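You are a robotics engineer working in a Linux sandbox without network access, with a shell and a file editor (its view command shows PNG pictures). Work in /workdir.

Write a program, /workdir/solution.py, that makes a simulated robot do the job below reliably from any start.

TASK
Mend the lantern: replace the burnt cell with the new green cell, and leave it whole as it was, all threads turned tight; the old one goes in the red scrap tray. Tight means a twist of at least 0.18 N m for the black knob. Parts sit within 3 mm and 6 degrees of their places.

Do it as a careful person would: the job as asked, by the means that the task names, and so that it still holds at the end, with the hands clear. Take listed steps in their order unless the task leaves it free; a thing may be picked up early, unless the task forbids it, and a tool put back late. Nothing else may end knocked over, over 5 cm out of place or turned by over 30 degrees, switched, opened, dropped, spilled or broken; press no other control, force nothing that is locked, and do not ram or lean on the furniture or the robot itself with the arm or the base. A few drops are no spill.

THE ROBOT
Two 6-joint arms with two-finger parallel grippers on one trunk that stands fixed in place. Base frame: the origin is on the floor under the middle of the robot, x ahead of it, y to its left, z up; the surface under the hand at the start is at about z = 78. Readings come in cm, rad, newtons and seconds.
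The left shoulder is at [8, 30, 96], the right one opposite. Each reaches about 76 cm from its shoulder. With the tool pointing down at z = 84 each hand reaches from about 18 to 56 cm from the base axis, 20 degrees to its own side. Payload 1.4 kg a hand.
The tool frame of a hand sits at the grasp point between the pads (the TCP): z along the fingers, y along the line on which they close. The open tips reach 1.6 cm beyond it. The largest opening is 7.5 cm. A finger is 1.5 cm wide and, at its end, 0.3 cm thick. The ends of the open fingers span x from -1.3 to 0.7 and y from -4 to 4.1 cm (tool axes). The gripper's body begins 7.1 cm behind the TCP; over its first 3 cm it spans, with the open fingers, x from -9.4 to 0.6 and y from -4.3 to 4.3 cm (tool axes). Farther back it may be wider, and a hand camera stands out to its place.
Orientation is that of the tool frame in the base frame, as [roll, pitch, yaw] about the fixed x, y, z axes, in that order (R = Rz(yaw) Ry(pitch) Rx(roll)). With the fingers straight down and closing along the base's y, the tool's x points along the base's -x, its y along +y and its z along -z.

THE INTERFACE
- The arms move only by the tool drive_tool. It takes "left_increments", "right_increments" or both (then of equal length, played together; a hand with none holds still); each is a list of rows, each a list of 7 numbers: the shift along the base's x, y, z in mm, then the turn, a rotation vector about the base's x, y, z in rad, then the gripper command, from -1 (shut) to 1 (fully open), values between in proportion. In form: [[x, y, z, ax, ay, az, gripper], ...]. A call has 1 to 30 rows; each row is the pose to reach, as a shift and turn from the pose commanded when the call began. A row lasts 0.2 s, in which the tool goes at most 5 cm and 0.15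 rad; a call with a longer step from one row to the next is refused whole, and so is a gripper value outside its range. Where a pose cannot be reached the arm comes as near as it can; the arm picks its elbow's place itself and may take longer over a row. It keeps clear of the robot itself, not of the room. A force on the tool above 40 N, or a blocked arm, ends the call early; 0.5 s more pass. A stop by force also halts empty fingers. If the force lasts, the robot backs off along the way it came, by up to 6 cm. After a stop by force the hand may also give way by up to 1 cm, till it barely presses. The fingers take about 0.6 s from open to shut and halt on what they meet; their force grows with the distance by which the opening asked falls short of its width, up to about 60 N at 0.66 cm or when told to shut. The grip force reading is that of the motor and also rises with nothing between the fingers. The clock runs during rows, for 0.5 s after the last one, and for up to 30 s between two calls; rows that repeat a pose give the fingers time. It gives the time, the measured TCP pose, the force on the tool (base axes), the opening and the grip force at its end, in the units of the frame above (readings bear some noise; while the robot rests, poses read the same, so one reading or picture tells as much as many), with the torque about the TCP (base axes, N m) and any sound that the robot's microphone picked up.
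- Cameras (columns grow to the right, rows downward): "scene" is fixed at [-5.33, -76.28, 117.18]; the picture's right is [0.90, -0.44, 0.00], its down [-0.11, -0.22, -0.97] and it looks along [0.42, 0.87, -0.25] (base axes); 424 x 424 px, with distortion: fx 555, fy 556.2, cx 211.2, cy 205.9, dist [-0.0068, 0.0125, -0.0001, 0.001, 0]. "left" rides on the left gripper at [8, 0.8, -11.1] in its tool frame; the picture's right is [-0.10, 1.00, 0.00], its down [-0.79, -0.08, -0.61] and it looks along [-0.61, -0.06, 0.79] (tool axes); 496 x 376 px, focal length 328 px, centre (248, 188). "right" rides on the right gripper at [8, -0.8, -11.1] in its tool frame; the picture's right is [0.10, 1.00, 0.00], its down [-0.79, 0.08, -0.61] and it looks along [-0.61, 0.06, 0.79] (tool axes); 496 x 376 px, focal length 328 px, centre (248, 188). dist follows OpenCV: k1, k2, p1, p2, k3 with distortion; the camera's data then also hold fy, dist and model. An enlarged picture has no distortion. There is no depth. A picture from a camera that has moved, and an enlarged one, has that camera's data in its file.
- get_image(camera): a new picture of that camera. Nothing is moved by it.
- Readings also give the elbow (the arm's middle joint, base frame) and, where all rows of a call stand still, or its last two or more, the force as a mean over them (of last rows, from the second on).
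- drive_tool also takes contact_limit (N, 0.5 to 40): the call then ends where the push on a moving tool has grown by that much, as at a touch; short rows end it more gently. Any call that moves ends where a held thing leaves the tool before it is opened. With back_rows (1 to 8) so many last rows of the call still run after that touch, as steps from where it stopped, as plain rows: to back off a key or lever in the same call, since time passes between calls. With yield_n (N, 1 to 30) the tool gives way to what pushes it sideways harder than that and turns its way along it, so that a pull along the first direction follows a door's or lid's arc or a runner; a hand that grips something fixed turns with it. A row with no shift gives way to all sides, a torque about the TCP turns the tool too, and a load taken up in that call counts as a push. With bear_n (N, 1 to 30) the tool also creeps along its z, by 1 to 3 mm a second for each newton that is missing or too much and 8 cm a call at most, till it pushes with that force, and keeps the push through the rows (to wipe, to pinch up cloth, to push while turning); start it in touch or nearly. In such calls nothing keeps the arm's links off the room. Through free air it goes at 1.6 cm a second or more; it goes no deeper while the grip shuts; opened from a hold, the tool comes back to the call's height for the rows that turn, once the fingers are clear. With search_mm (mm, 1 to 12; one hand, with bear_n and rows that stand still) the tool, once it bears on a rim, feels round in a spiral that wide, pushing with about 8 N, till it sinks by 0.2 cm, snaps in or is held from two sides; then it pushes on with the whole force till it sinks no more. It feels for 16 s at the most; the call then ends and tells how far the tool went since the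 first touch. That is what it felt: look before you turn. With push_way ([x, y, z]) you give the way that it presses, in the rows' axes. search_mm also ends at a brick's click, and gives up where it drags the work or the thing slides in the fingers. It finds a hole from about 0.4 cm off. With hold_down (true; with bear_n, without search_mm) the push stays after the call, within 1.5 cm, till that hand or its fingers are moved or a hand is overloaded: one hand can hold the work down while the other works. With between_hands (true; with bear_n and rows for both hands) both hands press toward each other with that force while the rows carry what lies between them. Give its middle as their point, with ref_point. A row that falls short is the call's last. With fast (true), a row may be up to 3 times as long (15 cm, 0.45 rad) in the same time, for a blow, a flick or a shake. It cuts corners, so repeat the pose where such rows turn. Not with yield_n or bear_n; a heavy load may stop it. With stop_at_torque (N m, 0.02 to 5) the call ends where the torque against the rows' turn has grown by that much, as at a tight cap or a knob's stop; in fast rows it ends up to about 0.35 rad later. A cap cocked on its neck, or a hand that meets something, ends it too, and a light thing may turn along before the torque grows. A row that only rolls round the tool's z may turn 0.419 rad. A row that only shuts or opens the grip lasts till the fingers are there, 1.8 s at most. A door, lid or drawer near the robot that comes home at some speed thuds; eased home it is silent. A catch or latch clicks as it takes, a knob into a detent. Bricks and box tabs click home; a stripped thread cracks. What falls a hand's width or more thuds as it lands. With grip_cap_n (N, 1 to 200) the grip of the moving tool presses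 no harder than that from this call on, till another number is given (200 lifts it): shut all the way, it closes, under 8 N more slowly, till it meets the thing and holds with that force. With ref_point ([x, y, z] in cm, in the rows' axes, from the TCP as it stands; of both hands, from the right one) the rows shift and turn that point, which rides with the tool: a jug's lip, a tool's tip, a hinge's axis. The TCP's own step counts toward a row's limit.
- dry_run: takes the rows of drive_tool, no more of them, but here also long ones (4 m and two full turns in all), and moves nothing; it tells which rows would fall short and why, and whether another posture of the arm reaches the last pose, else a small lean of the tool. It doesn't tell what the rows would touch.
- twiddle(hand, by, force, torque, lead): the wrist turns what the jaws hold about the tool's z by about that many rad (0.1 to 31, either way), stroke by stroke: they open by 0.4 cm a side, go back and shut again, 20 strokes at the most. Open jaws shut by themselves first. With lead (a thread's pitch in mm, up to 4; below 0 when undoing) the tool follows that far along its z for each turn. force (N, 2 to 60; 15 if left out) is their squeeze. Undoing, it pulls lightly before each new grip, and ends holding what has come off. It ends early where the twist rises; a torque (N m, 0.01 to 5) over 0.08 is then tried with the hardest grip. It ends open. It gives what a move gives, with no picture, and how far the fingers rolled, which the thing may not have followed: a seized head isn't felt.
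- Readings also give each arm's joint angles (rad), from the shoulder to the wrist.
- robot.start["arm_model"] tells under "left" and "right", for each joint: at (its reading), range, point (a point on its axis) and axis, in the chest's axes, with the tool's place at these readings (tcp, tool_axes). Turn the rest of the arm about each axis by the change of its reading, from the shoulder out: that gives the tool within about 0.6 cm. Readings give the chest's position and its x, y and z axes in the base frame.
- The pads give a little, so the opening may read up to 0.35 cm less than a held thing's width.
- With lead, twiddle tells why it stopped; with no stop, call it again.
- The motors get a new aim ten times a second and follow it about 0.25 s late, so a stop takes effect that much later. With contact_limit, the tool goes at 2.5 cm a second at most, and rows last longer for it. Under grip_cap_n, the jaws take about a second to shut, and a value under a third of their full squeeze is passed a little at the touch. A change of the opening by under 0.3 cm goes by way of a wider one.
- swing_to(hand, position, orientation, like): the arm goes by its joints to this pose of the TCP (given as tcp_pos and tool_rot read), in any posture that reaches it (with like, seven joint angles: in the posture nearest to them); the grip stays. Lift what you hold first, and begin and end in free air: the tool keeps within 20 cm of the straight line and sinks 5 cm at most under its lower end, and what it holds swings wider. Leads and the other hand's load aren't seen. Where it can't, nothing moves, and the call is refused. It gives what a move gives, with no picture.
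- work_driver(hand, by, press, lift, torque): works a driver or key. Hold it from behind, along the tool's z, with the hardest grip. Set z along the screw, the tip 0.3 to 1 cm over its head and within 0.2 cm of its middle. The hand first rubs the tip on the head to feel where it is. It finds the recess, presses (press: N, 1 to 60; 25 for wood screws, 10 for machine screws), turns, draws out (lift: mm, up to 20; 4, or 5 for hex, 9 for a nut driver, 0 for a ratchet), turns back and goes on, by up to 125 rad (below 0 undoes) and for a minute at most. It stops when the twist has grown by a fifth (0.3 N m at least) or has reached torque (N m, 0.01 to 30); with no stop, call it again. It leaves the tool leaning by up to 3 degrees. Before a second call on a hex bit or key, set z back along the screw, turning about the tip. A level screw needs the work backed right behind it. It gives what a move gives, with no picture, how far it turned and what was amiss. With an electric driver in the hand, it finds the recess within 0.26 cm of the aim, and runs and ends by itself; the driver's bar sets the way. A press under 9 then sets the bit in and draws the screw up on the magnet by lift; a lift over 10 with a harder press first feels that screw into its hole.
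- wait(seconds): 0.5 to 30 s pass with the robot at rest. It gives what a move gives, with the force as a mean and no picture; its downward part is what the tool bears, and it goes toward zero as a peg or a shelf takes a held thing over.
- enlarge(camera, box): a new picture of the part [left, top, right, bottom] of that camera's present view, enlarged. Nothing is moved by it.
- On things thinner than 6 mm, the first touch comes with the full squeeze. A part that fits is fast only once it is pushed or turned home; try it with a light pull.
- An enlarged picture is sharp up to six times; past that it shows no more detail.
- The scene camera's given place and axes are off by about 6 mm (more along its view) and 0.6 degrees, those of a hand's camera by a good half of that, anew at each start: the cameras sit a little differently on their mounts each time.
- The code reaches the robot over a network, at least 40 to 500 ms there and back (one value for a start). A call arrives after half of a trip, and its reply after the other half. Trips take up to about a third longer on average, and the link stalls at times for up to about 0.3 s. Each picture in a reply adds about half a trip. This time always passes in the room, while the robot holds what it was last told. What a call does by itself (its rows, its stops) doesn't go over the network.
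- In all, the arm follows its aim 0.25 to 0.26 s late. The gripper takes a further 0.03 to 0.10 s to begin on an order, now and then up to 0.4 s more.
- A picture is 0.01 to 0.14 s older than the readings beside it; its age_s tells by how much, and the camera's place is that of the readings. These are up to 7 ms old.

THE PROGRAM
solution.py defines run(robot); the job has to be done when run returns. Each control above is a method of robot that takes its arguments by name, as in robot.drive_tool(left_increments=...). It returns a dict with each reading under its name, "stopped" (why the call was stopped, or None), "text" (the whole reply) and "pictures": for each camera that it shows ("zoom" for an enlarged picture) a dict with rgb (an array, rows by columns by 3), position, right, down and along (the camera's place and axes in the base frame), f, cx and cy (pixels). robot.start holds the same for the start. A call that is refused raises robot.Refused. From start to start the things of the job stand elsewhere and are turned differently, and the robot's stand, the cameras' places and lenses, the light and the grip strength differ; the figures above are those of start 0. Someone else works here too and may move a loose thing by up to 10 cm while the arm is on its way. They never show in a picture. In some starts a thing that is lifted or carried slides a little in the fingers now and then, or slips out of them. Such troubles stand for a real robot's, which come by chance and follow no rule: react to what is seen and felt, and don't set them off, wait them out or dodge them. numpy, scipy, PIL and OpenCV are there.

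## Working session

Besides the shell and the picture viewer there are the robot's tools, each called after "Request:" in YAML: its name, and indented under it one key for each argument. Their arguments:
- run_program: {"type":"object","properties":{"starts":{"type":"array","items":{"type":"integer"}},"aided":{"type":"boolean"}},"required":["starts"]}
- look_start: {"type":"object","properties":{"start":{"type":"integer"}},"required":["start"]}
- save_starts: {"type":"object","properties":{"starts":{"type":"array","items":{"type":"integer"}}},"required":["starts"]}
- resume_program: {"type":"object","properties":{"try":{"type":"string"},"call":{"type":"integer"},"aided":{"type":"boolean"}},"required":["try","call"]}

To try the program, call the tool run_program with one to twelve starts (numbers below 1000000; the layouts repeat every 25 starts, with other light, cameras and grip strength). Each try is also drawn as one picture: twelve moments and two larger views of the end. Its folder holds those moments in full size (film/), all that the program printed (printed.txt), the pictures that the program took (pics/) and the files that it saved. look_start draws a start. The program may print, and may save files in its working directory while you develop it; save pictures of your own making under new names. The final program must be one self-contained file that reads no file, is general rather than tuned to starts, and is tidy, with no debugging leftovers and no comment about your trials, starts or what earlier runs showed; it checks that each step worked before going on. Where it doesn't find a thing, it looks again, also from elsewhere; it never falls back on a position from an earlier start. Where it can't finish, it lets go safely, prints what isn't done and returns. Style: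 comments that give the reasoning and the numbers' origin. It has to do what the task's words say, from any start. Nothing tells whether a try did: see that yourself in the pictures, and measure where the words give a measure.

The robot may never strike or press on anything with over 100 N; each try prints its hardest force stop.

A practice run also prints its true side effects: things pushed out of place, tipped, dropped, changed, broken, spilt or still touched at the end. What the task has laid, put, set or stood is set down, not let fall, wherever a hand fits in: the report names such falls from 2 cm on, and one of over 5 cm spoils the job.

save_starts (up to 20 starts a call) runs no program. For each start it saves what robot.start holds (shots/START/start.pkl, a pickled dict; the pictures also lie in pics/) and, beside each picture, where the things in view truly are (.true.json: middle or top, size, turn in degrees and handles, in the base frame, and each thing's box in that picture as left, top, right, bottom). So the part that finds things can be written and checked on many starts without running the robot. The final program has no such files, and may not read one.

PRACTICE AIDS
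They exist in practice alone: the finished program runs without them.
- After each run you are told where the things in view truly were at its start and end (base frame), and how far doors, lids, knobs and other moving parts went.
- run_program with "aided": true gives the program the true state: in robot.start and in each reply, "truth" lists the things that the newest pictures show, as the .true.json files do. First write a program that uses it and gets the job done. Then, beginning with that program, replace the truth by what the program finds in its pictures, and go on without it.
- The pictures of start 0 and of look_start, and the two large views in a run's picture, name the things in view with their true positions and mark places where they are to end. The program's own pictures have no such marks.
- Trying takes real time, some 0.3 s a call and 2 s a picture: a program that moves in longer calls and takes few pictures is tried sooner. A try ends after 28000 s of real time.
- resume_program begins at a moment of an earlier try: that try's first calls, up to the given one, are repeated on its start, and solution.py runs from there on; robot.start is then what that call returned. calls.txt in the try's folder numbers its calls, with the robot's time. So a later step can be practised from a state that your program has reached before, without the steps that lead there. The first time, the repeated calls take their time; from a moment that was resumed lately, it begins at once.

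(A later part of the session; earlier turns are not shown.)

```bash
cd /workdir && sed -n 1,380p src/job.py
```

```text
from arm import *

# ------------------------------------------------------------------------------------------------
# The bench: what stands where, how to find it, and how to get about between it all.
# ------------------------------------------------------------------------------------------------

SEEN = 0.55  # share of an outline that has to lie on edges; in the wrong place it is under 0.45
ROWS = 44  # cm of the bench's depth that are looked at
ROOM = 2.0  # cm to keep from things: the arm cuts corners by up to 1.5


class Part(Thing):
    """seat: its foot in the lantern. mouth: the height of its foot at which it can miss its hole.

    grip: height of the fingertips over its foot, where it is so wide; force and lean of that grip.
    """

    def __init__(self, name, cones, seat, mouth, grip, width, force, lean, where="lantern"):
        super().__init__(name, cones)
        self.seat, self.mouth, self.where = seat, mouth, where
        self.grip, self.width, self.force, self.lean = grip, width, force, lean

    @property
    def clear(self):
        """The height of its foot from which on it is free of the lantern."""
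        return self.mouth if self.seat[:2].any() else ROD_TOP

    @property
    def opening(self):
        return min(7.5, self.width + 2.5)


def spots(step):
    """A grid, at the board's height, over all of the bench that the arm could work on."""
    return np.array(list(product(np.arange(20, 20 + ROWS, step), np.arange(-45, 66, step), [BOARD_Z])))


def depths(inside, step):
    """For a region of that grid, how far (cm) each spot is from the region's edge."""
    rows = inside.reshape(round(ROWS / step), -1).astype(np.uint8)
    return step * cv2.distanceTransform(np.pad(rows, 1), cv2.DIST_L2, 5)[1:-1, 1:-1].ravel()


def upright(pose):
    return Pose(pose.p, turn(pose.yaw))


def ahead(tool):
    """The level way from the camera to the fingers."""
    return unit(np.cross(tool.R[:, 1], UP))


def backed(tool, back, up):
    return tool.shifted(UP * up - ahead(tool) * back)


def apart(a, b):
    """Level distance."""
    return np.linalg.norm((a - b)[..., :2], axis=-1)


class Bench:
    def __init__(self, robot):
        self.hand = Hand(robot, "left", robot.start)
        # The tower is gripped by its sleeve, so that the loose globe rides on it. A lean of 30
        # degrees keeps the gripper's body off the rod's top when the fingertips are 9 cm under it.
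        self.tower = Part("light tower", TOWER, UP * 4.8, ROD_TOP - 2.4, 1.1, 6.0, 20, 30)
        self.hat = Part("hat", HAT, UP * 11.5, ROD_TOP, 1.3, 2.4, 15, 25)
        self.knob = Part("knob", KNOB, UP * 13.8, ROD_TOP, 0.2, 2.8, 25, 25)
        self.burnt = Part("burnt cell", ANY_CELL, None, 5.0, 5.2, 1.8, 20, 30)
        self.new = Part("new cell", GREEN_CELL, None, 5.0, 5.2, 1.8, 20, 30, "lost")
        self.parts = [self.tower, self.hat, self.knob, self.burnt, self.new]
        self.body, self.button = None, None  # the lantern's pose, and its button's heading in that frame
        self.anchor = None  # joint angles at which it was seen in its own place, and its pose from that tool
        self.held, self.in_hand, self.lean = None, None, None
        self.undone = 0.0  # degrees by which the knob is unscrewed
        self.tray = None  # places (x, y, distance from its rim)
        self.bare = np.zeros(len(spots(1)), bool)

    # What is known

    def note_home(self):
        self.anchor = self.hand.q + self.hand.slack, self.hand.tool().inv() @ self.body

    @property
    def home(self):
        """Where the lantern belongs. Learning shifts the believed frame, so this is kept by joint angles."""
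        q, seen = self.anchor
        pose = self.hand.tool_at(q, 0, self.hand.errors) @ seen
        return Pose(at(pose.p, BOARD_Z), turn(pose.yaw))

    def seat(self, part):
        """Where a part's foot is in the lantern's frame. The knob rises on its thread."""
        return part.seat + UP * PITCH * np.clip(self.undone, 0, THREAD) / 360 * (part is self.knob)

    def lantern(self, without=None):
        """The body with what is on its rod. The knob only hides things, since its height varies."""
        cones = BODY + ROD
        for part in (self.tower, self.hat, self.knob):
            if part.where == "lantern" and part is not without:
                cones = cones + lifted(looking(KNOB, None) if part is self.knob else part.cones, self.seat(part)[2])
        return Thing("lantern", cones, self.body)

    def pose(self, part):
        if part is self.held:
            return self.hand.tool() @ self.in_hand
        return self.body @ Pose(self.seat(part)) if part.where == "lantern" else part.pose

    def loose(self, without=None):
        """The parts that are out of the lantern, with their poses."""
        return [part.placed(self.pose(part)) for part in self.parts
                if part is not without and part.where in ("board", "tray", "hand")]

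    def cells(self, without=None):
        """The cells in the wells, once these have been found."""
        if self.burnt.seat is None or self.tower.where == "lantern":
            return []
        return [Thing("good cell", ANY_CELL, self.body @ Pose(self.burnt.seat * [-1, -1, 1]))] + [
            cell.placed(self.pose(cell)) for cell in (self.burnt, self.new) if cell.where == "lantern" and cell is not without]

    def around(self, part):
        """Everything but this part."""
        return ([self.lantern(part)] if self.body else []) + self.loose(part) + self.cells(part)

    # Getting about

    def gaps(self, tool, things, gap=None):
        """How far the hand and its load are from each thing, and from low clutter (4 cm) on the board."""
        balls = self.hand.balls(gap or self.hand.gap)
        if self.held:
            r, top = self.held.radius, self.held.height
            rim = [self.in_hand(turn(a) @ [r, 0, z]) for a in range(0, 360, 45) for z in (0, top / 2, top)]
            balls = np.vstack([balls, np.c_[rim, np.zeros(len(rim))]])
        centres, radii = tool(balls[:, :3]), balls[:, 3]
        return np.array([np.min(thing.distance(centres) - radii) for thing in things]
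                        + [np.min(centres[:, 2] - radii) - BOARD_Z - 4])

    def raised(self, tool, height, drawn_in):
        """The pose with the fingertips at least that high, and drawn in till it is within reach."""
        tool = tool.shifted(UP * max(0, BOARD_Z + height - tool(TIP)[2]))
        inward = unit((self.hand.shoulder - tool.p) * [1, 1, 0])
        for by in range(drawn_in, 25, 2):
            if self.hand.reaches(tool.shifted(inward * by)):
                return tool.shifted(inward * by)
        return tool

    def plan(self, goal):
        """The lowest of some ways that keeps clear, and by how much; near its ends it only has to gain room."""
        here, things = self.hand.tool(), self.around(self.held)
        ends = [(end.p, self.gaps(end, things)) for end in (here, goal)]
        best = [goal], -np.inf
        for drawn_in, height in [(0, 0), *product((0, 8, 16), (9, 13, 17, 21, 24))]:
            way = [self.raised(end, height, drawn_in) for end in (here, goal) if height] + [goal]
            tools = line([here, *way], 1.5)
            spare = min(np.min(self.gaps(tool, things) - np.min(
                [np.minimum(gaps + 0.3 * np.linalg.norm(tool.p - p), ROOM) for p, gaps in ends], 0)) for tool in tools)
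            if spare > best[1] and self.hand.reaches(*tools[2::3], spare=-1):
                best = way, spare
            if best[1] > -0.3:
                break
        return best

    def travel(self, goal):
        way, spare = self.plan(goal)
        if spare < -ROOM - 1:
            raise Trouble("there is no clear way for the hand")
        self.hand.go(*way, step=2.5 if self.held else 3.5)

    def viewpoint(self, point, yaw, lean, distance):
        """Tool pose from which the camera sees a point: between the fingers, or below a held part."""
        eye = self.hand.eye
        return self.hand.aimed(point, yaw, lean, eye(distance * unit(np.array([0, -0.35 if self.held else 0, 1]))))

    def face(self, thing, yaws, leans=(15, 25, 5, 35)):
        """Takes the camera to where it has an open view of a thing. Tells whether there is such a place."""
        others = [other for other in self.around(self.held) if np.linalg.norm(other.pose.p - thing.pose.p) > 2.5]
        marks = thing.pose(np.outer([0.1, 0.5, 0.9], UP * thing.height))
        for distance, yaw, lean in product((28, 35, 43), yaws, [self.lean] if self.held else leans):
            tool = self.viewpoint(marks[1], yaw, lean, distance)
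            if (self.gaps(tool, [thing, *others]).min() > ROOM and self.hand.reaches(tool)
                    and not any(other.hides(tool(self.hand.eye.p), marks).any() for other in others)):
                self.travel(tool)
                return True
        return False

    def lookouts(self, first=-22):
        """Pictures of the whole bench, beginning at that heading from the shoulder, then past the lantern's sides."""
        hand = self.hand
        for radius, lean in ((22, 12), (32, 20)):
            for bearing in sorted((15, -22, -58), key=lambda b: abs(b - first)):
                self.travel(hand.aimed(at(hand.shoulder + turn(bearing) @ [radius, 0, 0], BOARD_Z + 23), 0, lean))
                yield hand.look()
            for yaw in (45, -45) if self.body else ():
                if self.face(self.lantern(), (yaw, 0.6 * yaw), (25, 35)):
                    yield hand.look()

    # Finding

    def find(self, thing, doubt, first=-22):
        """Searches the bench for an upright thing; the camera's place is in doubt by so many cm.

        The leaflet has pictures of the parts, so a find counts only if it holds from another side.
        """
        margin = max(0.35, thing.radius / 6)

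        def others():
            return [other for other in self.around(None) if other.name != thing.name]

        def fit(view, pose, shift):
            pose, share = view.fit(thing.placed(pose), others(), (shift, shift, doubt / 2, 2 * doubt, 2 * doubt))
            shown = len(view.outline(thing.placed(pose), others())[0]) / len(thing.placed(pose).outline(view.pose.p)[0])
            green = np.median(view.value("green", pose(np.outer(np.linspace(0.1, 0.9, 9), UP * thing.height)))) > 0.15
            if any(other.distance(pose.p[None]) < 0.5 for other in others()) or (green and thing.cones[0].look != "green"):
                return 0, pose
            return share * min(1, shown / 0.6), pose  # one straight edge isn't a thing

        for view in self.lookouts(first):
            feet = spots(1.4 * margin)
            for other in others():
                feet = feet[other.distance(feet) > thing.radius]
            fits = [fit(view, Pose(foot), 0.8) for foot in view.search(thing, feet, margin)]
            for share, pose in sorted(fits, key=lambda found: -found[0])[:2]:
                if share > 0.65 and self.face(thing.placed(pose), (25, -25, 45, -45, 0)):
                    share, pose = fit(self.hand.look(), pose, doubt)
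                    if share > 0.7:
                        return pose
        raise Trouble(f"the {thing.name} cannot be found")

    def find_part(self, part):
        first = heading(part.pose.p - self.hand.shoulder) if part.pose else -22
        part.pose, part.where = self.find(part, 1.0, first), "board"

    def see_lantern(self, doubt, learn=False, view=None, without=None):
        """Updates the lantern's pose, which is in doubt by so many cm. Returns the picture.

        without: a part on it that may not be on its seat, and so only hides things.
        """
        view, lantern = view or self.hand.look(), self.lantern(without)
        others = self.loose() + self.cells() + ([without.placed(self.pose(without))] if without else [])
        middle = 9.0 if self.tower.where == "lantern" else 5.0
        tilt = 1 + 2 * doubt if learn else 0.5
        expected = Pose(at(self.body(UP * middle), BOARD_Z), turn(self.body.yaw))
        spread = np.array([doubt, doubt, max(0.3, doubt / 2), tilt, tilt])
        pose, share = view.fit(lantern.placed(expected), others, spread)
        if share < 0.75 and doubt > 0.5:  # a wide fit can catch on the leaflet's drawings behind it
            pose, share = max((pose, share), view.fit(lantern.placed(expected), others, spread / 3), key=itemgetter(1))
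        if share < SEEN:
            raise Trouble("the lantern isn't where it was")
        self.body = self.hand.learn_upright(view, pose, middle) if learn else pose
        return view

    def glance(self, doubt, view=None):
        """The same from close by, where a held part may hide too much: then the pose stays as it is."""
        with suppress(Trouble):
            self.see_lantern(doubt, view=view)

    def see_part(self, part, doubt):
        if part.where == "lantern":
            return self.see_lantern(doubt)
        view = self.hand.look()
        pose, share = view.fit(part.placed(upright(part.pose)), self.around(part),
                               (doubt, doubt, max(0.3, doubt / 2), 0.7, 0.7))
        if share < SEEN:
            part.where = "lost"
            raise Trouble(f"the {part.name} isn't where it was")
        part.pose = pose
        return view

    def see_held(self):
        """Measures how the part sits in the fingers. It is midway between them, but may slide and swing."""
        hand, part = self.hand, self.held
        if abs(hand.gap - part.width) > 0.6:
            raise Trouble(f"the {part.name} has left the fingers")
        tool, pose = hand.tool(), self.pose(part)
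        view = hand.look(pose(UP * part.height / 2), max(part.radius, part.height / 2) + 1.5)
        # One picture tells distance poorly, so the wide fit counts only where it is clearly better.
        near, wide = (view.fit(part.placed(pose), [], spread, tool.R[:, 1])
                      for spread in ((0.2, 0.07, 0.2, 1.5, 1.5), (0.7, 0.07, 0.7, 8, 1.5)))
        found, share = wide if wide[1] > near[1] + 0.12 else near
        if share > SEEN:
            self.in_hand = tool.inv() @ found

    def seat_miss(self, part):
        """By how much (cm) a part on the lantern stands higher than its seat; None if it isn't there."""
        view, cones = self.see_lantern(0.6, without=part), part.cones
        if part.seat[:2].any():  # of a cell only the top shows, and against green
            cones = [c._replace(look="any", z0=max(c.z0, 4.0)) for c in GREEN_CELL]
        pose, share = view.fit(Thing(part.name, cones, self.pose(part)), self.around(part), (0.07, 0.07, 0.4, 1, 1))
        return self.body.inv()(pose.p)[2] - self.seat(part)[2] if share > SEEN else None

    def see_button(self, view):
        """Tells how the lantern is turned from its button, if that shows: a black spot in the green wall."""
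        angles = heading(self.body.inv()(view.pose.p)) + np.arange(-56, 57, 1.0)

        def green(aside, up):
            points = self.body([turn(a + aside) @ BUTTON + UP * up for a in angles])
            return np.where(view.shows(view.project(points)), view.value("green", points), np.nan)

        # It is 20 degrees wide and 1.1 cm high, and is set against the wall on all its sides.
        score = np.nan_to_num(np.min([green(*step) for step in ((-15, 0), (15, 0), (0, -0.85), (0, 0.9))], 0)
                              - np.mean([green(aside, 0) for aside in (-5, 0, 5)], 0))
        if score.max() < 0.12:
            return False
        found = np.mean(angles[score > 0.7 * score.max()])
        self.button = found if self.button is None else self.button
        self.turn_frame(found - self.button)
        return True

    def turn_frame(self, degrees):
        self.body = self.body @ Pose(R=turn(degrees))

    def review_lantern(self, yaws=(0, 25, -25), without=None):
        """Steps back for a full view of the lantern. Tells whether its button showed."""
        self.face(self.lantern(), yaws)
        self.hand.doubt_spot(1.0)
        return self.see_button(self.see_lantern(1.0, learn=True, without=without))

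    def see_wells(self):
        """Finds the line of the two cells, and which of them is burnt: the one whose top isn't green."""
        self.review_lantern()
        view = self.see_lantern(0.2, view=self.hand.look(self.body(UP * 5), 4.5))
        lantern = self.lantern()

        def pair(degrees):
            return [Thing("cell", ANY_CELL, self.body @ Pose(turn(degrees + k) @ WELL)) for k in (0, 180)]

        def score(degrees):
            a, b = pair(degrees)
            points, normals, looks = map(np.concatenate, zip(view.outline(a, [lantern, b], True),
                                                             view.outline(b, [lantern, a], True)))
            return view.match(points[None], normals[None], looks, 0.12)[0]

        best = max(range(0, 180, 4), key=score)
        rim = [turn(a) @ [0.72, 0, 6.4] for a in range(0, 360, 20)]
        green = [np.median(view.value("green", cell.pose(rim))) for cell in pair(best)]
        if score(best) < 0.55 or abs(green[0] - green[1]) < 0.08:
            raise Trouble("the burnt cell cannot be told from the good one")
        return best + 180 * int(np.argmin(green))

    def see_tray(self, view):
        """Notes the tray's inside, if it shows: the places that look red both at its foot and at its rim."""
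        places = spots(0.5)
        halfway = places + UP * TRAY_RIM / 2
        depth = depths(view.shows(view.project(halfway)) & (view.value("red", halfway) > 0.4), 0.5)
        if depth.max() < 2:
            return False
        # The fingers may cut it in pieces, so its shape is the hull of all the red within its own length.
        middle = places[np.argmax(depth)]
        pixels = np.argwhere((view.maps["red"] > 0.4) & (view.covered == 0))[:, ::-1]
        rays = view.ray(pixels.astype(float))
        hits = view.pose.p + rays * ((BOARD_Z + TRAY_RIM / 2 - view.pose.p[2]) / rays[:, 2:])
        shape = np.zeros_like(view.covered)
        cv2.fillConvexPoly(shape, cv2.convexHull(pixels[apart(hits, middle) < 15].astype(np.int32)), 1)
        shape[[0, -1]] = shape[:, [0, -1]] = 0
        inside = np.all([view.sample(shape, view.project(places + UP * z)[None])[0] > 0 for z in (0, TRAY_RIM)], 0)
        depth = depths(inside, 0.5)
        if not 4 < depth.max() < 8:  # the whole tray gives 6
            return False
        self.tray = np.c_[places[:, :2], depth][depth > 0]
        return True

    def tray_holds_cell(self, view):
        """Whether the tray's floor shows red, with a dark patch of a quarter of a cell's size (3 cm2) or more."""
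        floor = np.array([at(place, BOARD_Z + TRAY_FLOOR) for place in self.tray if place[2] > 1])
        floor = floor[view.shows(view.project(floor))]
        if not len(floor):
            return False
        dark = view.value("dark", floor)
        return np.mean(view.value("red", floor) > 0.3) > 0.4 and np.sum(dark > np.median(dark) + 0.2) >= 12

    def face_tray(self):
        x, y, _ = self.tray[np.argmax(self.tray[:, 2])]
        tray = Thing("tray", [Cone(0, TRAY_RIM, 6, 6, None)], Pose([x, y, BOARD_Z]))
        return self.face(tray, (0, 20, -20)) and self.see_tray(self.hand.look())

    def find_tray(self):
        """Looks at the tray from near by; it is searched for if it isn't known, or has been moved."""
        if self.tray is None or not self.face_tray():
            if not any(self.see_tray(view) for view in self.lookouts(-58)):
                raise Trouble("the scrap tray cannot be found")
```

```bash
cd /workdir && sed -n 381,730p src/job.py
```

```text
            self.face_tray()

    def see_board(self, view):
        """Notes where the board is bare: as grey as most of it, and not much darker."""
        places = spots(1)
        shown = view.shows(view.project(places))
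        near = shown & (np.abs(places - self.home.p)[:, :2] < [9, 30]).all(1)
        if near.sum() > 150:
            green, red, dark = (values - np.median(values[near]) for values in
                                (view.value(look, places) for look in ("green", "red", "dark")))
            self.bare |= shown & (np.abs(green) < 0.06) & (np.abs(red) < 0.08) & (dark < 0.22)

    def map_board(self, pictures=2):
        self.bare[:] = False
        for view in islice(self.lookouts(15), pictures):
            self.see_board(view)
        # The floor is grey too; the board is the patch round the lantern.
        patches = cv2.connectedComponents(self.bare.reshape(ROWS, -1).astype(np.uint8), connectivity=4)[1].ravel()
        self.bare &= patches == np.bincount(patches[self.bare & (apart(spots(1), self.body.p) < 10)], minlength=1).argmax()

    def ground_is(self, view, foot, radius, red):
        """Whether the ground round a place is all the tray's red, or all the board's grey, as far as it shows."""
        points = foot + [turn(a) @ [r, 0, 0] for a in range(0, 360, 15) for r in np.arange(0.5, radius, 0.5)]
        shown = view.shows(view.project(points))
        for thing in self.around(None):
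            shown &= ~thing.swollen(0.3).hides(view.pose.p, points)
        if shown.sum() < 10:
            return True
        greens, reds, darks = (view.value(look, points[shown]) for look in ("green", "red", "dark"))
        return np.mean((greens > 0.15) | ((reds > 0.25) != red) | (darks > np.median(darks) + 0.45)) < 0.15


# ------------------------------------------------------------------------------------------------
# Handling: taking, setting down, threading on, and turning the knob.
# ------------------------------------------------------------------------------------------------

STAND_OFF = np.array([5.0, 4.0])  # back and up from a grip: the fingers are clear and the camera sees it all
YAWS = (0, 15, -15, 30, -30, 45, -45, 60, -60, 80, -80)
LEANS = (30, 36, 42, 48, 54)  # the more the tool leans, the farther it reaches: from 60 to 70 cm


class Handling(Bench):
    def __init__(self, robot):
        super().__init__(robot)
        self.span = 0  # degrees that the hand can swing round the lantern, to either side

    def pinch(self, point, yaw, lean):
        """Tool pose for a grip with the fingertips level with a point on a round thing's axis."""
        return backed(self.hand.aimed(point, yaw, lean), 0.35, 0)  # the middle of the pads lies ahead of the tips

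    def carrying(self, foot, yaw):
        """Tool pose with the held part upright and its foot there."""
        tool = self.hand.aimed(foot, yaw, self.lean, self.in_hand.p)
        return tool.turned(rot(swing((tool @ self.in_hand).axis, UP)), foot)

    def room(self, part, foot, yaw, lean):
        """How much room the open hand has at a part that stands there; below 0 if it is out of reach."""
        grip = self.pinch(foot + UP * part.grip, yaw, lean)
        tools = [backed(grip, *STAND_OFF * share) for share in (0, 0.5, 1)]
        things = self.loose(part) if apart(foot, self.body.p) < 3 else self.around(part)
        room = min(self.gaps(tool, things, part.opening)[:-1].min(initial=ROOM) for tool in tools)
        return room if self.hand.reaches(*tools, backed(grip, 0, 1.5)) else -1.0

    def way_in(self, part, foot, leans, yaws=YAWS):
        """The first of these leans and yaws at which the hand gets at a part."""
        for lean, need, yaw in product(leans, (1.5, 0.4), yaws):
            if self.room(part, foot, yaw, lean) > need:
                return yaw, lean
        raise Trouble(f"the hand cannot get at the {part.name}")

    def facing_well(self):
        """The yaw at which the rod is straight behind the burnt cell's well, between the fingers."""
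        well = self.body(self.burnt.seat)
        return wrap(heading(self.body(UP * WELL[2]) - well) - heading(well - self.hand.shoulder))

    def hold(self, part, pose):
        """Notes a part as held: the closing fingers have centred it and stood it square to them."""
        tool = self.hand.tool()
        pose = tool.inv() @ upright(pose)
        self.in_hand = Pose(pose.p * [1, 0, 1], rot(swing(pose.axis, unit(pose.axis * [1, 0, 1]))) @ pose.R)
        self.held, self.lean, part.where = part, angle(tool.axis, -UP), "hand"

    def take(self, part, yaw, lean):
        """Grips a part, looking again on the way in, and lifts it clear."""
        hand = self.hand

        def grip(share):
            return backed(self.pinch(self.pose(part)(UP * part.grip), yaw, lean), *STAND_OFF * share)

        hand.open(part.opening)
        self.travel(grip(1))
        self.see_part(part, 1.0)
        hand.go(grip(0.7), grip(0.25), step=1.5)
        self.see_part(part, 0.3)
        hand.settle(grip(0))
        hand.shut(part.force)
        if abs(hand.gap - part.width) > 0.5:
            part.pose, part.where = self.pose(part), "lost"
            raise Trouble(f"the fingers missed the {part.name}")
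        self.hold(part, self.pose(part))
        self.lift()

    def foot_height(self):
        return self.body.inv()(self.pose(self.held).p)[2]

    def lift(self):
        """Lifts the held part off the board, or straight out of the lantern, and backs away."""
        hand, tool = self.hand, self.hand.tool()
        if apart(self.pose(self.held).p, self.body.p) > 3:
            up = max(0.0, 4 - self.foot_height())
            hand.go(backed(tool, 0, 0.3 * up), backed(tool, 3, up), step=1.0)
        else:
            up = max(0.8, self.held.clear + 1.3 - self.foot_height())
            hand.go(backed(tool, 0, 0.8), step=0.4, rest=0)
            hand.go(backed(tool, 0, up), step=1.0)
            hand.go(backed(tool, 4, up), step=1.5)
        self.see_held()

    def lower(self, goal, slack=0.6):
        """Goes down to a pose and on, till the arm stays 3 mm above its aim: then the load is borne."""
        hand = self.hand
        for depth in (slack, slack + 0.5, slack + 1.0):
            hand.go(goal.shifted(-UP * depth), step=0.4, press=0.5)
            above = hand.tool().p[2] - goal.p[2]
            if above > 1.2:
                raise Trouble("something is in the way of the load")
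            if above > 0.3 - depth:
                return
        raise Trouble("nothing bears the load where it should")

    def let_go(self, where):
        """Opens the fingers without a jerk and backs them out."""
        hand, part = self.hand, self.held
        hand.relax()
        part.pose = self.pose(part)
        hand.open(part.opening)
        part.where, self.held = where, None
        hand.go(backed(hand.tool(), *STAND_OFF), step=1.5)

    def set_down(self, foot, where):
        """Stands the held part on the board or in the tray."""
        hand, part = self.hand, self.held
        self.travel(backed(self.carrying(foot, 0), 2, 4.5))
        self.see_held()
        if not self.ground_is(hand.look(), foot, part.radius + 1.2, where == "tray"):
            self.bare &= apart(spots(1), foot) > 1.5
            raise Trouble(f"the place for the {part.name} isn't free")
        goal = self.carrying(foot, 0)
        hand.go(backed(goal, 0, 1.5), step=1.5)
        self.lower(goal)
        self.let_go(where)

    def free_spot(self, part, lean, things, margin):
        """A bare spot near the lantern and at mid reach (40 cm), out of the hand's way to the lantern."""
        feet, shoulder = spots(1), self.hand.shoulder
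        aside = np.abs((feet - self.body.p) @ unit(np.cross(UP, self.body.p - shoulder)))
        good = ((depths(self.bare, 1) > part.radius + 1 + margin) & (aside > part.radius + 3 + 2 * margin)
                & (feet[:, 0] < self.home.p[0] + 7 - 2 * margin))  # the leaflet stands 14 cm behind its place
        for thing in things:
            good &= thing.distance(feet) > part.radius + 1.5 + margin * (3 if thing.height > 5 else 2)
        cost = apart(feet, self.body.p) + 0.5 * np.abs(apart(feet, shoulder) - 40)
        return next((foot for foot in feet[good][np.argsort(cost[good])][:60]
                     if self.room(part, foot, 0, lean) > margin), None)

    def park(self):
        """Stands the held part on the board, and leaves the best spots to the larger parts still to come."""
        part = self.held
        coming = [other for other in (self.tower, self.hat) if other.where == "lantern"]
        for margin, planned in ((1.5, coming), (0.7, coming), (0.7, []), (0.1, [])):
            things = self.around(part)
            for other in [*planned, part]:
                foot = self.free_spot(other, self.lean if other is part else other.lean, things, margin)
                if foot is None:
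                    break
                things.append(other.placed(Pose(foot)))
            else:
                self.set_down(foot, "board")
                return self.see_part(part, 0.5)
        self.map_board(5)
        raise Trouble(f"there is no room to put the {part.name} down")

    def fetch(self, part, lean):
        """Takes a part from the board. One that needs more lean than is wanted is brought nearer first."""
        for _ in range(2):
            if part is not self.held:
                self.take(part, *self.way_in(part, part.pose.p, [lean] + [more for more in LEANS if more > lean]))
            if self.lean < lean + 4:
                return
            self.park()
        raise Trouble(f"the {part.name} cannot be taken as it is needed")

    def line_up(self, part, yaw, nudge):
        """Brings the held part's foot over its hole. Returns the tool's pose for any height of that foot."""
        hand, hover = self.hand, part.clear + 0.8

        def over(height):
            point = self.body(at(part.seat, part.mouth))
            return backed(self.carrying(point + UP * (height - part.mouth), yaw), -nudge, 0)

        # From 6 cm back the body shows under the part, and its size tells its distance.
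        self.travel(backed(over(hover), 6, 0.5))
        self.see_held()
        self.see_lantern(1.0)
        hand.go(backed(over(hover), 3, 0.3), step=1.5)
        self.glance(0.25)
        hand.go(over(hover), step=1.0)
        self.glance(0.1)
        hand.settle(over(hover), 0.08, 3)
        return over

    def insert(self, part, yaw):
        """Lowers the held part into its seat and lets go.

        Distance is what one camera tells worst, so a miss is tried again farther and nearer, in steps
        as wide as the hole's chamfer.
        """
        hand = self.hand
        for nudge in (0, 0.2, -0.2, 0.4, -0.4):
            over = self.line_up(part, yaw, nudge)
            hand.go(over(part.mouth + 0.4), step=0.7, rest=1)
            hand.go(over(part.mouth - 1.3), step=0.3, press=0.5)
            self.glance(0.3)
            if self.foot_height() < part.mouth - 0.75:
                hand.go(over(part.seat[2] + 0.8), step=0.7, press=0.5)
                self.lower(over(part.seat[2]))
                return self.let_go("lantern")
            self.lift()
        raise Trouble(f"the {part.name} doesn't go in")

    # Turning about the lantern's axis

    def plan_strokes(self, need=80, also=()):
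        """The least lean at which the hand swings so far round the knob, else the one at which it swings farthest."""
        hand = self.hand
        self.span = 0
        for lean in (15, 20, 25, 30, 35, 40):
            span = 100
            for place, side in product((self.body.p, *also), (-1, 1)):
                q = hand.posture
                for yaw in range(0, span + 5, 5):
                    q, spare = hand.motors(self.pinch(place + UP * 15.5, side * yaw, lean), q)
                    if spare < 0.1:
                        span = yaw - 5
                        break
            if span > self.span + 5:
                self.span, self.knob.lean = span, lean
            if self.span >= need:
                return
        if self.span < 20:
            raise Trouble("the lantern is out of reach")

    def on_axis(self, height, yaw):
        return self.pinch(self.body(UP * height), yaw, self.knob.lean)

    def knob_level(self):
        return self.seat(self.knob)[2] + self.knob.grip

    def yaw(self):
        return wrap(heading(ahead(self.hand.tool())) - heading(self.body.p - self.hand.shoulder))

    def swing(self, height, yaw, step, **options):
        """Swings the hand round the lantern's axis, at so many degrees a row. Returns how far it went."""
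        start = self.yaw()
        n = int(abs(yaw - start) / step) + 1
        shares = np.r_[np.arange(n) / n, 1 - 0.3 / n, 1] if n > 1 else [1]
        self.hand.follow([self.on_axis(height, start + (yaw - start) * s) for s in shares], **options)
        return self.yaw() - start

    def straddle(self, height):
        """Brings the open fingers to either side of the lantern's axis."""
        hand = self.hand
        hand.open(5.5)
        self.travel(backed(self.on_axis(height, 0), *STAND_OFF))
        hand.doubt_spot(1.0)
        self.see_lantern(1.0, learn=True)
        hand.go(self.on_axis(height, 0), step=1.5)

    def regrip(self, height, yaw, width, force):
        """With the open fingers on the axis: swings to a yaw, looks, and grips."""
        hand = self.hand
        self.swing(height, yaw, 12, fast=True)
        hand.doubt_spot(0.3)
        self.see_lantern(0.6, learn=True)
        hand.settle(self.on_axis(height, yaw))
        hand.shut(force)
        if hand.gap < width - 1.5:  # they are on the bare rod
            self.knob.where = "lost"
        if abs(hand.gap - width) > 0.5:
            raise Trouble("the fingers missed their hold on the lantern")

    def release(self):
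        self.hand.relax()
        self.hand.open(5.5)

    def leave(self, height):
        """Lets go of the lantern's axis and backs out."""
        self.release()
        self.swing(height, 0, 12, fast=True)
        self.hand.go(backed(self.hand.tool(), *STAND_OFF))

    def shift_lantern(self, degrees, place):
        """Lifts the lantern by its knob or its rod, turns it by up to so many degrees, and stands it at a place."""
        hand = self.hand
        height, width = (self.knob_level(), self.knob.width) if self.knob.where == "lantern" else (11.3, 0.5)
        bearing = heading(place - hand.shoulder) - heading(self.body.p - hand.shoulder)  # the arm turns it that far
        self.plan_strokes(max(45, abs(degrees - bearing) / 2), [place])
        half = np.clip((degrees - bearing) / 2, -self.span, self.span)
        self.straddle(height)
        self.regrip(height, -half, width, 40)
        start, n = self.body, int(abs(half) / 3 + apart(place, self.body.p)) + 4
        hand.go(self.on_axis(height + 1.3, -half), step=0.5)
        path = []
        for share in (1 - np.cos(np.pi * np.arange(1, n + 1) / n)) / 2:  # eased, since it hangs like a pendulum
            self.body = start.shifted(at(place - start.p, 0) * share)
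            path.append(self.on_axis(height + 1.3, half * (2 * share - 1)))
        self.turn_frame(2 * half + bearing)
        hand.follow(path)
        self.lower(self.on_axis(height, half), 0.5)
        self.leave(height)

    def knob_comes_off(self):
        """With the knob gripped: lifts it by 1.2 cm, and sees whether the lantern stays behind."""
        hand, level, yaw = self.hand, self.knob_level(), self.yaw()
        in_hand = hand.tool().inv() @ self.pose(self.knob)
        hand.go(self.on_axis(level + 1.2, yaw), step=0.4)
        hand.settle(self.on_axis(level + 1.2, yaw), 0.25)
        view, knob = hand.look(), hand.tool() @ in_hand
        # One fit starts from the lantern on the board, one from the lantern hanging on the knob.
        rise = self.body.inv()(knob.p)[2] - self.seat(self.knob)[2]
        pose, _ = max((view.fit(self.lantern(self.knob).placed(self.body.raised(h)), [self.knob.placed(knob)],
                                (0.3, 0.3, 0.4, 1.5, 1.5)) for h in (0, rise)), key=itemgetter(1))
        if pose.inv()(knob.p)[2] > ROD_TOP + 0.1:
            self.hold(self.knob, knob)
            self.swing(level + 2, yaw, 6, rest=0)
            self.swing(level + 2, 0, 8)
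            self.lift()
        else:
            hand.go(self.on_axis(level - 0.1, yaw), step=0.4)
        return self.knob is self.held


# ------------------------------------------------------------------------------------------------
# The job. Each step starts from whatever state the parts are in, so it can be done again.
# ------------------------------------------------------------------------------------------------

# Grip and downward press (N) while turning the knob. Only its friction on the board holds the body:
# about 0.02 N m for each N, so the press is what lets the knob be loosened and tightened.
EASY, HARD = (40, 18), (60, 27)
# Readings of the twist (N m). The joints' friction gives up to 0.15 on a free thread, so FIRM is a
# true 0.2 or more, and TIGHT 0.27: half as much again as is asked for.
```

```bash
cd /workdir && sed -n 731,1069p src/job.py
```

```text
SNUG, FIRM, TIGHT = 0.26, 0.35, 0.42


class Job(Handling):
    def __init__(self, robot):
        super().__init__(robot)
        self.robot, self.mount_known = robot, False

    def get_ready(self):
        """Takes the idle right hand away from the tray, and lifts the left one over the lantern's height."""
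        right = Hand(self.robot, "right", self.robot.start)
        right.go(right.aimed(right.tool().p + [-3, 0, 8], 0, 12), right.aimed(right.tool().p + [-14, -7, 12], 0, 15))
        hand = self.hand
        self.mount_known = hand.learn_mount(hand.look())
        hand.go(hand.aimed(hand.tool().p + [-4, 0, 10], 0, 15))

    def study(self):
        """Learns the arm's errors from five views of the lantern; three will do."""
        hand, views = self.hand, 0
        hand.doubt_spot(10)
        for yaw, lean, distance in ((0, 20, 32), (-45, 25, 28), (0, 3, 28), (45, 25, 28), (0, 30, 26)):
            tool = self.viewpoint(self.body(UP * 8.5), yaw, lean, distance)
            if hand.reaches(tool):
                self.travel(tool)
                self.mount_known = self.mount_known or hand.learn_mount(hand.look())
                with suppress(Trouble):
                    self.see_button(self.see_lantern(2.0, learn=True))
                    views += 1
        if views < 3:
            raise Trouble("the lantern doesn't show well enough")

    def survey(self):
        self.body = self.find(self.lantern(), 2.5)
        self.hand.errors[SPOT] = self.body.p[:2]
        self.study()
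        self.note_home()
        self.map_board()

    def locate_cell(self):
        if self.new.where == "lost":
            self.find_part(self.new)

    def work_spot(self):
        """A bare spot about 35 cm from the shoulder, with a clear way to it and room round it; None if there is none."""
        feet, here, cell = spots(1), self.body.p, self.new.pose.p
        reach = apart(feet, self.hand.shoulder)
        taken = feet[~self.bare & (apart(feet, here) > 7)]  # nearer than that, the lantern shades the board
        good = (depths(self.bare, 1) > 4.6) & (reach < apart(here, self.hand.shoulder) - 2)
        cost = np.maximum(np.abs(reach - 35), 1) + 0.1 * apart(feet, here) + 0.7 * np.maximum(13 - apart(feet, cell), 0)
        for foot in feet[good][np.argsort(cost[good])]:
            way = np.linspace(here, foot, 20)
            if apart(way[:, None], taken).min() > 4.5 and apart(way, cell).min() > min(apart(here, cell) - 0.3, 7):
                return foot
        return None

    def bring_near(self):
        """Beyond 38 cm the hand has to lean so far that pressing on the knob would tip or drag the lantern."""
        place = self.work_spot() if apart(self.body.p, self.hand.shoulder) > 38.5 else None
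        if place is not None:
            self.shift_lantern(0, place)
            self.study()
            self.map_board()

    def unscrew(self):
        hand, knob = self.hand, self.knob
        self.plan_strokes()
        self.straddle(self.knob_level())
        force, press = HARD
        for _ in range(THREAD // self.span):  # strokes for twice the thread's length
            self.regrip(self.knob_level(), -self.span, knob.width, force)
            hand.follow([self.on_axis(self.knob_level(), -self.span)], press)
            turned = self.swing(self.knob_level(), self.span, 7, press=press, rest=1)
            # While the twist stays high it is the body that turns, not the knob.
            stuck = hand.twist < -SNUG - 0.05
            force, press = HARD if stuck else EASY
            self.undone += turned * (not stuck)
            hand.follow([self.on_axis(self.knob_level(), self.span)], rest=0)
            # The body creeps along by a degree or two a stroke, so the thread seems a little longer.
            if self.undone > THREAD + 30 and self.knob_comes_off():
                return
            hand.open(5.5)
        raise Trouble("the knob doesn't come off")

    def take_off(self, part):
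        if part is self.knob:
            self.unscrew()
        elif part.seat[:2].any():
            self.take(part, self.facing_well(), part.lean)
        else:
            self.review_lantern()  # the body may have been turned a little with the knob
            self.take(part, *self.way_in(part, self.pose(part).p, (part.lean, part.lean + 6)))

    def strip(self, part):
        if part.where == "lantern":
            self.take_off(part)
        if part is self.held:
            self.park()

    def turn_to_burnt_cell(self):
        """Turns the body till the burnt cell is on the hand's side of the rod: only there can it be gripped."""
        for _ in range(4):
            well = self.see_wells()
            if self.burnt.seat is None:
                self.burnt.seat = self.new.seat = turn(well) @ WELL
            self.turn_frame(well - heading(self.burnt.seat))
            if abs(self.facing_well()) < 20:
                return
            self.shift_lantern(-self.facing_well(), self.body.p)
        raise Trouble("the lantern doesn't turn")

    def tray_place(self, lean, depth=3):
        """The place deepest inside the tray at which the burnt cell can be stood with that lean."""
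        places = self.tray[self.tray[:, 2] >= depth]
        for place in places[np.argsort(-places[:, 2])][::3]:
            foot = at(place, BOARD_Z + TRAY_FLOOR)
            grip = self.pinch(foot + UP * self.burnt.grip, 0, lean)
            if self.hand.reaches(backed(grip, 0, 1.5), backed(grip, 2, 4.5)):
                return foot
        return None

    def scrap(self):
        cell = self.burnt
        if cell.where == "tray":
            return
        if cell is not self.held:
            if cell.where == "lantern":
                self.turn_to_burnt_cell()
            self.find_tray()
            # The cell stays upright, so the lean of its grip sets the reach; it may swing by 5 degrees.
            cell.lean = next((lean for depth, lean in product((4.5, 3), LEANS)
                              if lean >= cell.lean and self.tray_place(lean - 5, depth) is not None), LEANS[-1])
            if cell.where == "lantern":
                self.take_off(cell)
            else:
                self.fetch(cell, cell.lean)
        self.find_tray()
        foot = self.tray_place(min(self.lean, angle(self.in_hand.axis, -UP)) - 2)
        if foot is None:
            cell.lean += 6
            self.park()
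            raise Trouble("the tray is out of reach")
        self.set_down(foot, "tray")
        if not self.tray_holds_cell(self.hand.look()):
            cell.where = "lost"
            raise Trouble("the burnt cell isn't in the tray")

    def check_seat(self, part):
        """Looks, if need be from two places, whether a part is down on its seat, and takes it out if it isn't."""
        # The fit is good to 1 mm, but reads the knob 1.5 mm high where it meets the hat.
        limit = 0.35 if part is self.knob else 0.22
        for again in (False, True):
            if again:
                self.review_lantern((25, -25, 0), part)
            miss = self.seat_miss(part)
            if miss is not None and miss < limit:
                return
        if miss is None:
            part.where = "lost"
        else:
            self.take_off(part)
        raise Trouble(f"the {part.name} doesn't sit in its place")

    def load(self):
        cell = self.new
        if cell.where != "lantern":
            self.fetch(cell, cell.lean)
            self.insert(cell, self.facing_well())
        self.check_seat(cell)

    def restore(self, fully=True):
        """Turns the lantern as it stood and, if fully, stands it where it stood."""
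        for _ in range(5):
            seen = self.review_lantern() or self.button is None
            if abs(wrap(self.home.yaw - self.body.yaw)) < 10 and not seen:
                # The button should have shown. If it isn't to a side either, a third of a turn is tried.
                if not any(self.review_lantern((yaw, 0.6 * yaw)) for yaw in (50, -50)):
                    self.turn_frame(-120)
            off, place = wrap(self.home.yaw - self.body.yaw), self.home.p if fully else self.body.p
            if abs(off) < 10 and apart(place, self.body.p) < 1.5:
                return
            self.shift_lantern(off, place)
        raise Trouble("the lantern doesn't stand as it stood")

    def mount(self, part):
        if part.where != "lantern":
            self.fetch(part, part.lean)
            foot = self.body(part.seat)
            # It is round, but goes back turned as it was where that is little trouble.
            as_it_was = np.clip(wrap(self.body.yaw - (self.carrying(foot, 0) @ self.in_hand).yaw), -20, 20)
            self.insert(part, self.way_in(part, foot, [self.lean], (as_it_was, *YAWS))[0])
        self.check_seat(part)

    def start_knob(self):
        """Sets the knob on the rod, where it sinks by 4 mm, and turns it on till it bears the lantern."""
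        hand, knob = self.hand, self.knob
        self.fetch(knob, knob.lean)
        for nudge in (0, 0.2, -0.2, 0.35, -0.35):
            self.undone = THREAD
            over = self.line_up(knob, 0, nudge)
            hand.go(over(knob.mouth - 1.0), step=0.3, press=0.5)
            self.glance(0.2, hand.look(self.body(UP * 13), 4.5))
            if self.foot_height() > ROD_TOP + 0.15:  # it stands on the rod's end, or beside it
                self.lift()
                continue
            knob.where, self.held = "lantern", None
            hand.follow([self.on_axis(self.knob_level(), 0)], 12)
            self.undone += self.swing(self.knob_level(), -self.span, 7, press=12)
            hand.follow([self.on_axis(self.knob_level(), -self.span)], rest=0)
            if not self.knob_comes_off():
                return self.release()
        raise Trouble("the knob doesn't go on the rod")

    def screw(self):
        hand, knob = self.hand, self.knob
        self.plan_strokes()
        if knob.where == "lantern":
            self.straddle(self.knob_level())
        else:
            self.start_knob()
        snug, firm = False, 0
        while self.undone > -THREAD:
            force, press = HARD if snug or self.undone < 2 * self.span + 30 else EASY
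            self.regrip(self.knob_level(), self.span, knob.width, force)
            hand.follow([self.on_axis(self.knob_level(), self.span)], press)
            while self.yaw() > 6 - self.span:
                # From the seat on, the twist grows by 0.1 N m in 8 degrees: that is the step near it.
                step = 8 if snug else max(8, abs(self.undone + 30) - 50)
                goal = max(self.yaw() - step - 2 * snug, -self.span)  # the wrist gives by 2 degrees
                self.undone += min(-2, self.swing(self.knob_level(), goal, 7, press=press, rest=1))
                snug = hand.twist > SNUG or (snug and hand.twist > SNUG - 0.1)
                firm += hand.twist > FIRM
                if hand.twist > TIGHT or firm > 12:  # after so many steps, it is the body that gives way
                    self.leave(self.knob_level())
                    self.undone = 0.0
                    return self.check_seat(knob)
                # A tool that has strayed from the axis is dragging the lantern: it has to grip afresh.
                if self.undone < -THREAD or apart(hand.tool().p, self.on_axis(0, self.yaw()).p) > 0.9:
                    break
            self.release()
        self.undone = THREAD
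        raise Trouble("the knob doesn't get tight")

    def withdraw(self):
        hand = self.hand
        hand.open(7.5)
        self.travel(hand.aimed(at(hand.shoulder + [22, 0, 0], BOARD_Z + 22), 0, 15))

    def free_hand(self):
        """After trouble: keeps what is still held, lets go of anything else, and backs away."""
        hand = self.hand
        hand.relax()
        if self.held and abs(hand.gap - self.held.width) > 0.6:
            self.held.pose, self.held.where, self.held = self.pose(self.held), "lost", None
        if self.held:
            self.lift()
        else:
            hand.open(7.5)
            hand.go(self.raised(backed(hand.tool(), *STAND_OFF), 0, 0), step=1.5)
        if hand.astray:
            hand.go(self.raised(backed(hand.tool(), 3, 3), 12, 0))
            hand.find_command()

    def take_stock(self):
        """After trouble: looks where the lantern is, and whatever has gone missing."""
        lost = [part for part in self.parts if part.where == "lost"]
        # A part that slipped over the lantern may have dropped back into it.
        back = next((part for part in lost if part.pose and part.seat is not None
                     and apart(part.pose.p, self.body.p) < 4), None)
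        if back:
            back.where = "lantern"
        try:
            self.review_lantern(without=back)
        except Trouble:
            before = self.body
            self.body = Pose(self.find(self.lantern(), 1.0).p, before.R)
            self.hand.doubt_spot(10)
            self.review_lantern()
            if apart(before.p, self.body.p) > 3 > apart(before.p, self.home.p):
                self.note_home()  # someone has given it a new place
        if back and self.seat_miss(back) is None:
            back.where = "lost"
        for part in lost:
            if part.where == "lost":
                self.find_part(part)

    def steps(self):
        return [("get the arms ready", self.get_ready),
                ("find the lantern", self.survey),
                ("find the new cell", self.locate_cell),
                ("bring the lantern near", self.bring_near),
                ("take off the knob", lambda: self.strip(self.knob)),
                ("take off the hat", lambda: self.strip(self.hat)),
                ("take off the light tower", lambda: self.strip(self.tower)),
                ("put the burnt cell in the tray", self.scrap),
                ("put in the new cell", self.load),
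                ("turn the lantern back", lambda: self.restore(fully=False)),
                ("put on the light tower", lambda: self.mount(self.tower)),
                ("put on the hat", lambda: self.mount(self.hat)),
                ("screw the knob tight", self.screw),
                ("stand the lantern as it stood", self.restore),
                ("take the hand away", self.withdraw)]

    def attempt(self, step):
        """Does a step, and after trouble gets back to a known state and does it again."""
        for tries in range(5):
            try:
                if tries:
                    self.free_hand()
                    if self.anchor:
                        self.take_stock()
                return step()
            except (Trouble, self.robot.Refused) as trouble:
                last = trouble
        raise Trouble(last)

    def give_up(self):
        """Stands what is held on the board, and takes the hand away. Tells whether that worked."""
        for _ in range(3):
            with suppress(Trouble, self.robot.Refused):
                self.free_hand()
                if self.held:
                    self.park()
                self.withdraw()
                return True
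        return False


def run(robot):
    job = Job(robot)
    steps = job.steps()
    for done, (name, step) in enumerate(steps):
        try:
            job.attempt(step)
        except Trouble as trouble:
            print(f"Gave up: {trouble}. Not done: {', '.join(name for name, _ in steps[done:])}.")
            if not job.give_up():
                print("The hand could not be got clear.")
            return
    print("The lantern is mended.")
```

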